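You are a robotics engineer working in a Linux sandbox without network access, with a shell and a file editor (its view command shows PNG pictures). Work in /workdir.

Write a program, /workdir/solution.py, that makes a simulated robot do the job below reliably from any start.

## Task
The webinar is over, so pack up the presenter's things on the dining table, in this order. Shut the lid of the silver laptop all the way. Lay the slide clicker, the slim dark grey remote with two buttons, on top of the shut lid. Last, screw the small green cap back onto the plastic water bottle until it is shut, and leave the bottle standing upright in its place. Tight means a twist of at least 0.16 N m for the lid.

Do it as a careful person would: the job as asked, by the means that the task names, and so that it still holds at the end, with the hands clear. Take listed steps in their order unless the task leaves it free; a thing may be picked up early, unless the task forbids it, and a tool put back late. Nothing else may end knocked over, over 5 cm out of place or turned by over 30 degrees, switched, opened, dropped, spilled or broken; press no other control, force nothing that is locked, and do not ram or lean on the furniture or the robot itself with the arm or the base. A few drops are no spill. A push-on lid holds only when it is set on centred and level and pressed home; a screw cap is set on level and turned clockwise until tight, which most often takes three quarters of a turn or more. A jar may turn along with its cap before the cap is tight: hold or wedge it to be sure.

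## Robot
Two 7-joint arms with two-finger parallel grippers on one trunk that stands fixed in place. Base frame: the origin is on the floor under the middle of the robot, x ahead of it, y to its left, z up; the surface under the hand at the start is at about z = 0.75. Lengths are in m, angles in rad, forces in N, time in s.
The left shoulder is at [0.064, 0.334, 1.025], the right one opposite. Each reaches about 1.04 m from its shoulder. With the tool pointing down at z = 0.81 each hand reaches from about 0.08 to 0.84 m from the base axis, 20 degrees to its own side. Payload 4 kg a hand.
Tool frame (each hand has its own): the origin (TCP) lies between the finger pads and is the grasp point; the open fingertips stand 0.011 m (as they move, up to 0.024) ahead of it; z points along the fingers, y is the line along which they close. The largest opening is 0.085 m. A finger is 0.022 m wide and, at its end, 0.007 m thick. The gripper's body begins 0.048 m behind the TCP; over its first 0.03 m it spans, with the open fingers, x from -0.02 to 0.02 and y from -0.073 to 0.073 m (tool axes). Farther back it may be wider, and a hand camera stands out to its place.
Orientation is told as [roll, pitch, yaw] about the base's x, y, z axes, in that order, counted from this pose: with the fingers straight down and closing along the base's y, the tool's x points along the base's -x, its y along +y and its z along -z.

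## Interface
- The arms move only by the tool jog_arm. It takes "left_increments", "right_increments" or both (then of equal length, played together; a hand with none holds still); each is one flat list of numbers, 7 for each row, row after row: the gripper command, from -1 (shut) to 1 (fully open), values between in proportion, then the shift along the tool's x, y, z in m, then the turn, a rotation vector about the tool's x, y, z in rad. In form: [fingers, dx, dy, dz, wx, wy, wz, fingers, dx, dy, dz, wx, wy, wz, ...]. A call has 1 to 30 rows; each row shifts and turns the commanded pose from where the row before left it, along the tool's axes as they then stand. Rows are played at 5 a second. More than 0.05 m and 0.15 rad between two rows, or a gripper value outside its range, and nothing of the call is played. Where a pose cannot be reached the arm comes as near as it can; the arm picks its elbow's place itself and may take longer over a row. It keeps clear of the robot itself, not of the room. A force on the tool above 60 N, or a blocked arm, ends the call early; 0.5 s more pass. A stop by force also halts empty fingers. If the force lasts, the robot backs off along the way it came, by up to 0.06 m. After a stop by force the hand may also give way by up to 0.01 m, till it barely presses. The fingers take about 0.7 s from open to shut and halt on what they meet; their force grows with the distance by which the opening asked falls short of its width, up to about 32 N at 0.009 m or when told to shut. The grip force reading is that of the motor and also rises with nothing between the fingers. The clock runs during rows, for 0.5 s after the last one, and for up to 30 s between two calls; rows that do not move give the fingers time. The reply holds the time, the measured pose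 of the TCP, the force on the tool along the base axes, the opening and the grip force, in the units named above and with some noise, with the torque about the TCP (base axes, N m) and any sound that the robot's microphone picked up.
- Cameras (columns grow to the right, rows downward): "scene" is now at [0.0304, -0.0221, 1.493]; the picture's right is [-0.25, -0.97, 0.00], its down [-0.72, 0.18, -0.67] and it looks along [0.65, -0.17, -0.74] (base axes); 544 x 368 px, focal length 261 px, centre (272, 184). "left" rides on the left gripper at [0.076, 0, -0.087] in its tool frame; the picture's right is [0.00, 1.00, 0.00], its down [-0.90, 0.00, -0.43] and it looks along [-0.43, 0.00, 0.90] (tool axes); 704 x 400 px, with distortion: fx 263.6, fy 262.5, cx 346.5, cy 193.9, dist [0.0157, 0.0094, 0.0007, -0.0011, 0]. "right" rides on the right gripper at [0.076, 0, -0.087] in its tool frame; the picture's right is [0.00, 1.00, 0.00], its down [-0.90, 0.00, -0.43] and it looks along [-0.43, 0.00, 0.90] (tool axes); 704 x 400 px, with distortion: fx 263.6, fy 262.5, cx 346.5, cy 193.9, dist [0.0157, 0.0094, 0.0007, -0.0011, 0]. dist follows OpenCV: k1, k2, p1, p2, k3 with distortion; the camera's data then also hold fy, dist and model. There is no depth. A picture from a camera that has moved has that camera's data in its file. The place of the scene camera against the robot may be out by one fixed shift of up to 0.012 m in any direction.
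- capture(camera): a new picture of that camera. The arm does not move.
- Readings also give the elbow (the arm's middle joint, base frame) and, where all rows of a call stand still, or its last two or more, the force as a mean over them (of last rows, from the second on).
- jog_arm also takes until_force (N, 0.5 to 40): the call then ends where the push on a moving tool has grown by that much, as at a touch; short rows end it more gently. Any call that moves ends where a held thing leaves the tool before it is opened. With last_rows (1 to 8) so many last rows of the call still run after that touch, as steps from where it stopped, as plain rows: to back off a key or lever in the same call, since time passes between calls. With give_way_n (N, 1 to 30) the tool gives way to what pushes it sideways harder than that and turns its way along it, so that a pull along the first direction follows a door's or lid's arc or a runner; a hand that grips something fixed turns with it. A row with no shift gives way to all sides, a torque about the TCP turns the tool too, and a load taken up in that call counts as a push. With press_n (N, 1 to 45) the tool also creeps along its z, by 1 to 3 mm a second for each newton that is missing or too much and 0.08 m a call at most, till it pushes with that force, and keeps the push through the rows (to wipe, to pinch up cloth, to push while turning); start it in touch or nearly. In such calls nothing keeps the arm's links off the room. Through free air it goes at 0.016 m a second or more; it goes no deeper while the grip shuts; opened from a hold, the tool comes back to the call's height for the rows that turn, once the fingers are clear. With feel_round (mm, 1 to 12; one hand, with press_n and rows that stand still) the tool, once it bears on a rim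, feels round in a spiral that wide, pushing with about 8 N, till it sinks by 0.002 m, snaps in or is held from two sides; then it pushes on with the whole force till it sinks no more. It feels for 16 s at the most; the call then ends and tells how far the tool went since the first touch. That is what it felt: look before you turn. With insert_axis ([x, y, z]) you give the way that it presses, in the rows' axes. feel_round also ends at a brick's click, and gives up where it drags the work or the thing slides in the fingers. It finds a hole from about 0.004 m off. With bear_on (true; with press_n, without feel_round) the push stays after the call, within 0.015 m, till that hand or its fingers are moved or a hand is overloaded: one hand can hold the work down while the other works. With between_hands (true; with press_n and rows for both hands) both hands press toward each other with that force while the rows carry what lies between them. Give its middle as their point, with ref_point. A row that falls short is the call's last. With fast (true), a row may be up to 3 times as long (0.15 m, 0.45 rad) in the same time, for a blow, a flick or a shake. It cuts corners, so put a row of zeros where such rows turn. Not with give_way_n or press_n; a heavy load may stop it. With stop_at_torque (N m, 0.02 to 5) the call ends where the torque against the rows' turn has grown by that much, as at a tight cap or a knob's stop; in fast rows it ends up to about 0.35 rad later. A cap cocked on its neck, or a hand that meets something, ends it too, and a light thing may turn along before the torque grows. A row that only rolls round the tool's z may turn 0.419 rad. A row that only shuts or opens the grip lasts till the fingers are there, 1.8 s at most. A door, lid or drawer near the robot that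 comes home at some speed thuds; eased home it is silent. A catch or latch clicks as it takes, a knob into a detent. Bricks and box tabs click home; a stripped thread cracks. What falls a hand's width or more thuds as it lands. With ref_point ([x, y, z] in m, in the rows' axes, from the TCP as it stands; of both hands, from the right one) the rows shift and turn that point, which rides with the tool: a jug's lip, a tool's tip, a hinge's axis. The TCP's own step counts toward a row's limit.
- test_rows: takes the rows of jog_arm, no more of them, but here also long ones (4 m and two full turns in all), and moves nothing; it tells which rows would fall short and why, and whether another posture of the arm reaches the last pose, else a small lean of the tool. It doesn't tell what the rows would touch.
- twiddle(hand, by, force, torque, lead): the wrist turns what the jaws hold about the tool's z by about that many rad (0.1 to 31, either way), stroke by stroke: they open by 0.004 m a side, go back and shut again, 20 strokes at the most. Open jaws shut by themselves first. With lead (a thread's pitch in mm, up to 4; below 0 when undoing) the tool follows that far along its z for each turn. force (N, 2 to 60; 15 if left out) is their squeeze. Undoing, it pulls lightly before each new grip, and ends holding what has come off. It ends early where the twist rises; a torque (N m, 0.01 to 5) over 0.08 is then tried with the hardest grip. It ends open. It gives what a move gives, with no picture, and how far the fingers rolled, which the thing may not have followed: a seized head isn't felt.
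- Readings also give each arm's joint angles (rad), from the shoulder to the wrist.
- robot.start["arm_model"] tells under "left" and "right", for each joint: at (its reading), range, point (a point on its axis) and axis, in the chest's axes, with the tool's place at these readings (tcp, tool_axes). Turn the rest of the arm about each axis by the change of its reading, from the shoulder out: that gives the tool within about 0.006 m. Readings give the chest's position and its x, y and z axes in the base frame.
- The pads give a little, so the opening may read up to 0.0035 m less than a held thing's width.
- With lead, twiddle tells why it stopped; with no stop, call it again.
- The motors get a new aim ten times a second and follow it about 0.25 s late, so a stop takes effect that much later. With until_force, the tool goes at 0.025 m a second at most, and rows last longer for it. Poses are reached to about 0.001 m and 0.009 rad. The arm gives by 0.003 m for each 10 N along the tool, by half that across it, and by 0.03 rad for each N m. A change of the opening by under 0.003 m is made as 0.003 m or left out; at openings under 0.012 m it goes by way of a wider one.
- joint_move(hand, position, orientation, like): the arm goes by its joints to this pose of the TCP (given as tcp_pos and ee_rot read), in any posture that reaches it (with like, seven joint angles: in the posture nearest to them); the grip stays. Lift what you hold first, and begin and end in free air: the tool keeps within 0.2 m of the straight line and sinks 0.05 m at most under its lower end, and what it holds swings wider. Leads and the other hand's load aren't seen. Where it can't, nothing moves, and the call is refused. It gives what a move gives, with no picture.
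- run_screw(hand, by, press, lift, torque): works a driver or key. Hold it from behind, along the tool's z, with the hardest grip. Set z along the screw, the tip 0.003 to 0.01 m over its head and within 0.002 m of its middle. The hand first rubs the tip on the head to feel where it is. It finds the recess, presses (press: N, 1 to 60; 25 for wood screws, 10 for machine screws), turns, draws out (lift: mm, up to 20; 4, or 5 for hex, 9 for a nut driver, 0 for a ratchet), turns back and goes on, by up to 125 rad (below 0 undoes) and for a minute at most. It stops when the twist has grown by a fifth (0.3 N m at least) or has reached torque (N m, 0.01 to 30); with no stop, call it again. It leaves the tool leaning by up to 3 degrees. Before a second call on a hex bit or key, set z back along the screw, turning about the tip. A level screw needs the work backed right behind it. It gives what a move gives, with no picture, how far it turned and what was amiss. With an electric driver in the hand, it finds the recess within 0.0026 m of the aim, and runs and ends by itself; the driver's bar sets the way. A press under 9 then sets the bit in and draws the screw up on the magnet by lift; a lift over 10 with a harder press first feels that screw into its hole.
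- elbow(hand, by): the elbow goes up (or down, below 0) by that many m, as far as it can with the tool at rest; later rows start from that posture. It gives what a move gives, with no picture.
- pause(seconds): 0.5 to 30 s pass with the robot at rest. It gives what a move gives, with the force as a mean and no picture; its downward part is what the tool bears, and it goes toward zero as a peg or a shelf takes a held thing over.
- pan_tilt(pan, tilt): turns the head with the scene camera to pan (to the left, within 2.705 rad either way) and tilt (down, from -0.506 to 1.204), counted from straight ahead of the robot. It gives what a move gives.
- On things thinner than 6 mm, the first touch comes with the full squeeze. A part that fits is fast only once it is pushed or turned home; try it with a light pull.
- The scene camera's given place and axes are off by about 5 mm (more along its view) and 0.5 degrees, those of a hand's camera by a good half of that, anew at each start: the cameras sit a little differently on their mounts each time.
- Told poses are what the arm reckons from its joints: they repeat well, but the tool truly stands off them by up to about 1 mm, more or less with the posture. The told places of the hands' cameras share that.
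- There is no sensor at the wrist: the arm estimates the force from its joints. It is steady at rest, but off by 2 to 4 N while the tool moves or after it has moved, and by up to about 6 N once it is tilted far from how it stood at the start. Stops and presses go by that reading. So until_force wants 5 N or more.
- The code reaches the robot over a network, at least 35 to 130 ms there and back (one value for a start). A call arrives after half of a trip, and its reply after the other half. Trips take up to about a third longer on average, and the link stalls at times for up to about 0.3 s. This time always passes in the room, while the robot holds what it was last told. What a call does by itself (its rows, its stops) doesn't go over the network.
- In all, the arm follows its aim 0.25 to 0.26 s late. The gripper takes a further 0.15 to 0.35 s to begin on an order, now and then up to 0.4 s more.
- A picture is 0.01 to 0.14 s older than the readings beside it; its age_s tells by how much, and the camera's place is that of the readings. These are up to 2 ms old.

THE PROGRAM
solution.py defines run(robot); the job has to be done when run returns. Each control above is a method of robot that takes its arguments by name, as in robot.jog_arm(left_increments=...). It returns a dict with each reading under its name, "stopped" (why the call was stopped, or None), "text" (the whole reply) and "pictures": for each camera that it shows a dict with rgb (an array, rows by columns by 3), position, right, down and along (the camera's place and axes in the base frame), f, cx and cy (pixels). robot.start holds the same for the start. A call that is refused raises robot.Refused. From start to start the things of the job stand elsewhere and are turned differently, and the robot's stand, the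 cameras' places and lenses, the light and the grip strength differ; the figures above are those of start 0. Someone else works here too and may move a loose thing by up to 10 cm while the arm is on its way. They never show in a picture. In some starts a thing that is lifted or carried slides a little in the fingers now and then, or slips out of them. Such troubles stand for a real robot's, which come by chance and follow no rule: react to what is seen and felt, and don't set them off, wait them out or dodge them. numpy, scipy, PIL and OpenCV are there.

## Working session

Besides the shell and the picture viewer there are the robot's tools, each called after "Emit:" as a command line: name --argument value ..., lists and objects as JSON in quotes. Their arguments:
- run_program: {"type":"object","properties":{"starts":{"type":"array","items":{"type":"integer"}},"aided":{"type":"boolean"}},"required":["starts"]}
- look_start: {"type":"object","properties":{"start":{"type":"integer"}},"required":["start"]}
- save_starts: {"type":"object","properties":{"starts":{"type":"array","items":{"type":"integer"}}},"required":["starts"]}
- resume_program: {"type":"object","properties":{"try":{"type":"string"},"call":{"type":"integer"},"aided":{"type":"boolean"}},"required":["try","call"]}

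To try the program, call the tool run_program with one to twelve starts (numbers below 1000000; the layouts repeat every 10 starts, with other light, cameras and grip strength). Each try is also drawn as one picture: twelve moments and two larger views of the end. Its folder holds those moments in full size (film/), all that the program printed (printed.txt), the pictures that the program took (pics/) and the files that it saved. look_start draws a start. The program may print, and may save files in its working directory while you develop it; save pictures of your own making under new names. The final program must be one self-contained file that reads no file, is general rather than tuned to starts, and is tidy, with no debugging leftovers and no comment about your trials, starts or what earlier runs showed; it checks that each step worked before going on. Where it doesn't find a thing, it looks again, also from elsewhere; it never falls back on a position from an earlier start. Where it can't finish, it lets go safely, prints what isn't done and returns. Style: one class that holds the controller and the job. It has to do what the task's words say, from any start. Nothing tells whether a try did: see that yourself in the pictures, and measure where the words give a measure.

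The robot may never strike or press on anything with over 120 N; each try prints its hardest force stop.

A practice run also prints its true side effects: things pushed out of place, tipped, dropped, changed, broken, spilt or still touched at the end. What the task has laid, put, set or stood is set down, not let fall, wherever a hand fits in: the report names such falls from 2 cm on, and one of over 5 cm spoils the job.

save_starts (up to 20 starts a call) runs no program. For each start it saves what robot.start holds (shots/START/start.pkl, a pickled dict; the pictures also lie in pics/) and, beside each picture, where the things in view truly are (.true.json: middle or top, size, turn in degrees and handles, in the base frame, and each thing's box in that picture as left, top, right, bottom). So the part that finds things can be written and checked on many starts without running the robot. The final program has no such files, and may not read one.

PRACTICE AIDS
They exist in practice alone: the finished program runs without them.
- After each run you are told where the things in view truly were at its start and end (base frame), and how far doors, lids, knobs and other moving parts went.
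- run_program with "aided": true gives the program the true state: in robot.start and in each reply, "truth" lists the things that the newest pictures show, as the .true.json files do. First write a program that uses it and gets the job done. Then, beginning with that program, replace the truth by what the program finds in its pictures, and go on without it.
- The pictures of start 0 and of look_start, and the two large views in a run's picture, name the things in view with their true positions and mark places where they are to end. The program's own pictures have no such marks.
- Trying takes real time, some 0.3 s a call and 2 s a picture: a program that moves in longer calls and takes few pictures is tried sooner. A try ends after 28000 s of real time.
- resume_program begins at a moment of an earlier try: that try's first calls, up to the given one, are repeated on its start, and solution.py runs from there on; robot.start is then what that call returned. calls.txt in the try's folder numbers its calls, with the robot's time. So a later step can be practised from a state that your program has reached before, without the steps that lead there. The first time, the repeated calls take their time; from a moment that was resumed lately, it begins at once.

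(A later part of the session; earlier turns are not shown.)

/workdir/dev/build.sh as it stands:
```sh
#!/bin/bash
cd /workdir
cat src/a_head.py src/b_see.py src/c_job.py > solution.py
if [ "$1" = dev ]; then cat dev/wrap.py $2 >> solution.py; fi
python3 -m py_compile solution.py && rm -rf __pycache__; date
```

View /workdir/v/a.png

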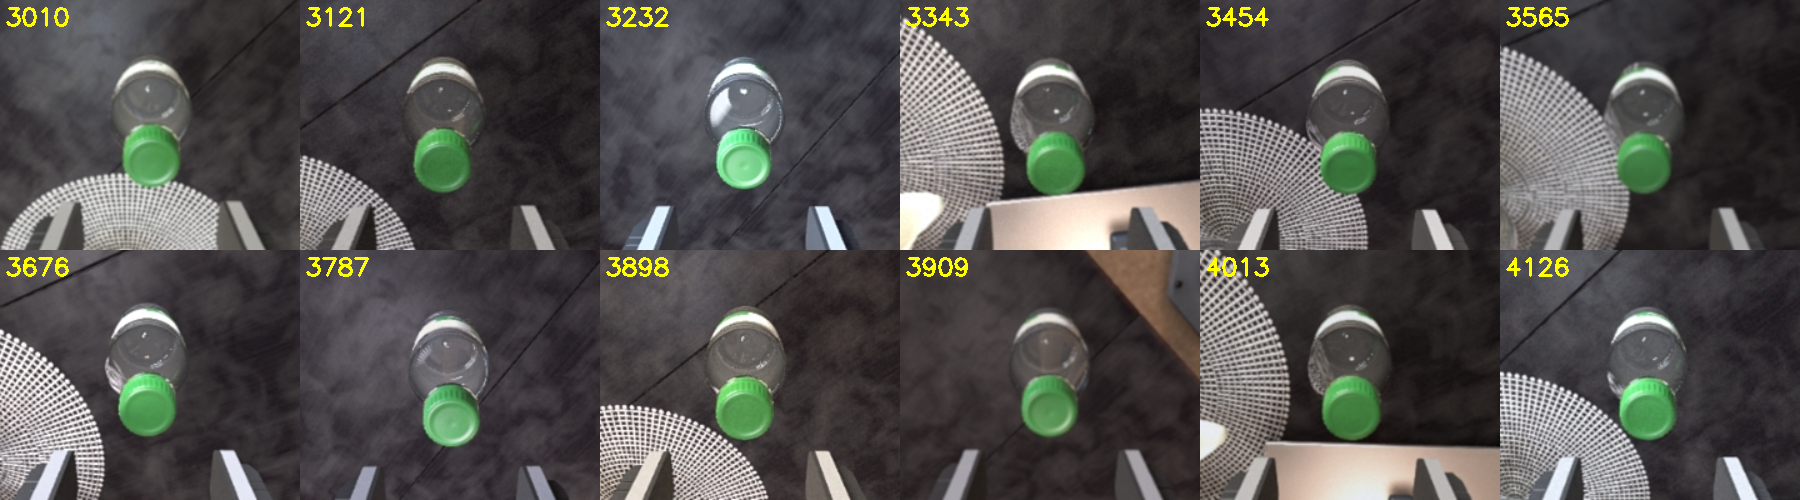

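Emit:
resume_program --try "055_start3454" --call 104 --aided true

```text
start 3454: the program ran to its end; ended at 191 s after 16 calls; force stops 0; side effects: water bottle is still touched; water bottle/cap is still touched; picture: runs/056_start3454/film.png
truly, at the start (base frame, m): laptop lid middle [0.645, 0.071, 0.872], turned to 101.5 degrees (shut 0.0, open 105.0); slide clicker middle [0.531, -0.075, 0.759], turned 46.0 degrees; laptop middle [0.717, 0.199, 0.759], turned 151.0 degrees; water bottle middle [0.668, -0.239, 0.856], turned 54.0 degrees; right mouse button middle [0.369, 0.226, 0.771], slid to -0.0 (shut 0.0, open 0.001); left mouse button middle [0.395, 0.209, 0.771], slid to -0.0 (shut 0.0, open 0.001); lid middle [0.45, -0.1, 0.756], turned 0.0 degrees
truly, at the end (base frame, m): laptop lid middle [0.715, 0.193, 0.77], turned to -0.0 degrees (shut 0.0, open 105.0); slide clicker middle [0.717, 0.19, 0.782], turned 61.0 degrees; laptop middle [0.718, 0.199, 0.758], turned 151.0 degrees; water bottle middle [0.666, -0.242, 0.857], turned 52.0 degrees; lid middle [0.666, -0.242, 0.96], turned -132.0 degrees; round placemat middle [0.916, -0.134, 0.751], turned 0.0 degrees; glass vase middle [0.947, -0.11, 0.806], turned 0.0 degrees; calla lily bunch middle [0.935, -0.111, 0.911], turned 0.0 degrees; escape key middle [0.787, 0.057, 0.764], slid to -0.0 (shut 0.0, open 0.002); dim key middle [0.77, 0.067, 0.764], slid to -0.0 (shut 0.0, open 0.002); microphone head middle [0.81, -0.54, 0.892], turned to 0.0 degrees (shut 0.0, open 60.0); bright key middle [0.752, 0.076, 0.764], slid to -0.0 (shut 0.0, open 0.002); desk microphone middle [0.81, -0.54, 0.813], turned 0.0 degrees; mute key middle [0.735, 0.086, 0.764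], slid to -0.0 (shut 0.0, open 0.002); microphone mute button middle [0.776, -0.56, 0.767], slid to -0.0 (shut 0.0, open 0.002); grave key middle [0.796, 0.072, 0.764], slid to -0.0 (shut 0.0, open 0.002)
truly, parts that move: laptop lid turns from 0 (shut) to 105 (open) degrees: 101.5 at the start, -0 to 101.5 on the way, -0 at the end; right mouse button slides from 0 (shut) to 1 (open) mm: -0 at the start, -0 to -0 on the way, -0 at the end; left mouse button slides from 0 (shut) to 1 (open) mm: -0 at the start, -0 to -0 on the way, -0 at the end; power key slides from 0 (shut) to 2 (open) mm: -0 at the start, -0 to -0 on the way, -0 at the end; backslash key slides from 0 (shut) to 2 (open) mm: -0 at the start, -0 to -0 on the way, -0 at the end; delete key slides from 0 (shut) to 2 (open) mm: -0 at the start, -0 to -0 on the way, -0 at the end; clicker next button slides from 0 (shut) to 2 (open) mm: -0 at the start, -0 to -0 on the way, -0 at the end; clicker back button slides from 0 (shut) to 2 (open) mm: -0 at the start, -0 to -0 on the way, -0 at the end
=== 0.9784 1.06 [(0.44, -0.97), (0.4, -0.92)]
=== [0.666, -0.242, 0.96] -132.0 52.0
=== 0.9783 1.011 [(0.45, -0.94), (0.44, -0.92)]
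=== 0.9783 0.956 [(0.42, -0.92), (0.34, -0.85)]
=== 0.9782 0.908 [(0.45, -0.89), (0.35, -0.86)]
=== 0.9781 0.859 [(0.45, -0.88), (0.42, -0.87)]
=== [0.666, -0.242, 0.96] -132.0 52.0
```

Emit:
resume_program --try "055_start3909" --call 134 --aided true

```text
start 3909: the program ran to its end; ended at 254 s after 16 calls; force stops 0; side effects: water bottle is still touched; water bottle/cap is still touched; picture: runs/057_start3909/film.png
truly, at the start (base frame, m): laptop lid middle [0.695, 0.021, 0.872], turned to 101.5 degrees (shut 0.0, open 105.0); slide clicker middle [0.464, -0.257, 0.759], turned -60.0 degrees; laptop middle [0.767, 0.149, 0.759], turned 151.0 degrees; water bottle middle [0.468, -0.389, 0.856], turned 163.0 degrees; clicker back button middle [0.467, -0.262, 0.768], slid to -0.0 (shut 0.0, open 0.002); clicker next button middle [0.479, -0.283, 0.768], slid to -0.0 (shut 0.0, open 0.002); lid middle [0.5, -0.15, 0.756], turned 0.0 degrees; right mouse button middle [0.419, 0.176, 0.771], slid to -0.0 (shut 0.0, open 0.001); mouse wheel middle [0.432, 0.168, 0.772], turned to 0.0 degrees (shut 0.0, open 360.0); left mouse button middle [0.445, 0.159, 0.771], slid to -0.0 (shut 0.0, open 0.001); computer mouse middle [0.446, 0.189, 0.768], turned 146.0 degrees
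truly, at the end (base frame, m): laptop lid middle [0.765, 0.143, 0.77], turned to -0.0 degrees (shut 0.0, open 105.0); slide clicker middle [0.741, 0.173, 0.782], turned 61.0 degrees; laptop middle [0.768, 0.149, 0.758], turned 151.0 degrees; water bottle middle [0.469, -0.389, 0.856], turned 163.0 degrees; lid middle [0.469, -0.389, 0.96], turned -50.0 degrees; USB stick middle [0.69, -0.65, 0.754], turned 20.0 degrees; microphone mute button middle [0.826, -0.61, 0.767], slid to -0.0 (shut 0.0, open 0.002); microphone head middle [0.86, -0.59, 0.892], turned to 0.0 degrees (shut 0.0, open 60.0); desk microphone middle [0.86, -0.59, 0.813], turned 0.0 degrees
truly, parts that move: laptop lid turns from 0 (shut) to 105 (open) degrees: 101.5 at the start, -0 to 101.5 on the way, -0 at the end; clicker back button slides from 0 (shut) to 2 (open) mm: -0 at the start, -0 to -0 on the way, -0 at the end; clicker next button slides from 0 (shut) to 2 (open) mm: -0 at the start, -0 to -0 on the way, -0 at the end; right mouse button slides from 0 (shut) to 1 (open) mm: -0 at the start, -0 to -0 on the way, -0 at the end; mouse wheel turns from 0 (shut) to 360 (open) degrees: 0 at the start, 0 to 0 on the way, 0 at the end; left mouse button slides from 0 (shut) to 1 (open) mm: -0 at the start, -0 to -0 on the way, -0 at the end; f10 key slides from 0 (shut) to 2 (open) mm: -0 at the start, -0 to -0 on the way, -0 at the end; quieter key slides from 0 (shut) to 2 (open) mm: -0 at the start, -0 to -0 on the way, -0 at the end
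=== 0.9798 0.787 [(0.68, -0.37), (0.68, -0.36)]
=== [0.469, -0.389, 0.96] -50.0 163.0
=== 0.9798 0.735 [(0.67, -0.33), (0.64, -0.33)]
=== 0.9797 0.683 [(0.57, -0.31), (0.54, -0.31)]
=== 0.9797 0.635 [(0.57, -0.29), (0.57, -0.26)]
=== 0.9796 0.585 [(0.54, -0.25), (0.51, -0.2)]
=== [0.469, -0.389, 0.96] -50.0 163.0
```

Emit:
resume_program --try "055_start3565" --call 117 --aided true

```text
start 3565: the program ran to its end; ended at 229 s after 16 calls; force stops 0; side effects: water bottle is still touched; water bottle/cap is still touched; picture: runs/058_start3565/film.png
truly, at the start (base frame, m): laptop lid middle [0.645, 0.071, 0.872], turned to 101.5 degrees (shut 0.0, open 105.0); slide clicker middle [0.464, -0.229, 0.759], turned -19.0 degrees; laptop middle [0.717, 0.199, 0.759], turned 151.0 degrees; water bottle middle [0.665, -0.183, 0.856], turned 46.0 degrees; right mouse button middle [0.369, 0.226, 0.771], slid to -0.0 (shut 0.0, open 0.001); left mouse button middle [0.395, 0.209, 0.771], slid to -0.0 (shut 0.0, open 0.001); computer mouse middle [0.396, 0.239, 0.768], turned 146.0 degrees; mouse pad middle [0.424, 0.252, 0.762], turned 0.0 degrees
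truly, at the end (base frame, m): laptop lid middle [0.715, 0.193, 0.77], turned to -0.0 degrees (shut 0.0, open 105.0); slide clicker middle [0.714, 0.193, 0.782], turned 61.0 degrees; laptop middle [0.718, 0.199, 0.758], turned 151.0 degrees; water bottle middle [0.666, -0.183, 0.857], turned 35.0 degrees; lid middle [0.666, -0.182, 0.96], turned -140.0 degrees; round placemat middle [0.916, -0.134, 0.751], turned 0.0 degrees; escape key middle [0.787, 0.057, 0.764], slid to -0.0 (shut 0.0, open 0.002); dim key middle [0.77, 0.067, 0.764], slid to -0.0 (shut 0.0, open 0.002); bright key middle [0.752, 0.076, 0.764], slid to -0.0 (shut 0.0, open 0.002); mute key middle [0.735, 0.086, 0.764], slid to -0.0 (shut 0.0, open 0.002); record key middle [0.718, 0.096, 0.764], slid to -0.0 (shut 0.0, open 0.002); glass vase middle [0.947, -0.11, 0.806], turned 0.0 degrees; grave key middle [0.796, 0.072, 0.764], slid to -0.0 (shut 0.0, open 0.002); 1 key middle [0.779, 0.081, 0.764], slid to -0.0 (shut 0.0, open 0.002); 2 key middle [0.762, 0.09, 0.764], slid to -0.0 (shut 0.0, open 0.002); live key middle [0.7, 0.105, 0.764], slid to -0.0 (shut 0.0, open 0.002)
truly, parts that move: laptop lid turns from 0 (shut) to 105 (open) degrees: 101.5 at the start, -0 to 101.5 on the way, -0 at the end; right mouse button slides from 0 (shut) to 1 (open) mm: -0 at the start, -0 to -0 on the way, -0 at the end; left mouse button slides from 0 (shut) to 1 (open) mm: -0 at the start, -0 to -0 on the way, -0 at the end; clicker back button slides from 0 (shut) to 2 (open) mm: -0 at the start, -0 to -0 on the way, -0 at the end; clicker next button slides from 0 (shut) to 2 (open) mm: -0 at the start, -0 to -0 on the way, -0 at the end; power key slides from 0 (shut) to 2 (open) mm: -0 at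 the start, -0 to -0 on the way, -0 at the end; f10 key slides from 0 (shut) to 2 (open) mm: -0 at the start, -0 to -0 on the way, -0 at the end; quieter key slides from 0 (shut) to 2 (open) mm: -0 at the start, -0 to -0 on the way, -0 at the end
=== 0.9796 1.208 [(0.62, -0.57), (0.6, -0.52)]
=== [0.665, -0.182, 0.96] -129.0 45.0
=== 0.9795 1.162 [(0.73, -0.47), (0.74, -0.51)]
=== 0.9796 1.115 [(0.67, -0.6), (0.67, -0.6)]
=== 0.9795 1.054 [(0.37, -0.34), (0.37, -0.34)]
=== 0.9795 1.012 [(0.56, -0.54), (0.56, -0.51)]
=== [0.666, -0.182, 0.96] -140.0 35.0
```

```bash
cd /workdir && dev/build.sh final && cmp solution.py dev/final_v3.py && echo same; grep -nE "open\(|pickle|truth|import |===|start [0-9]" solution.py; grep -c "^class " solution.py; awk 'length>120' solution.py | wc -l
```

```text
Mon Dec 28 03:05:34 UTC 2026
same
3:from contextlib import suppress
4:from itertools import product
6:import cv2
7:import numpy as np
8:from scipy.ndimage import map_coordinates
9:from scipy.optimize import minimize
10:from scipy.spatial.transform import Rotation
1
0
```

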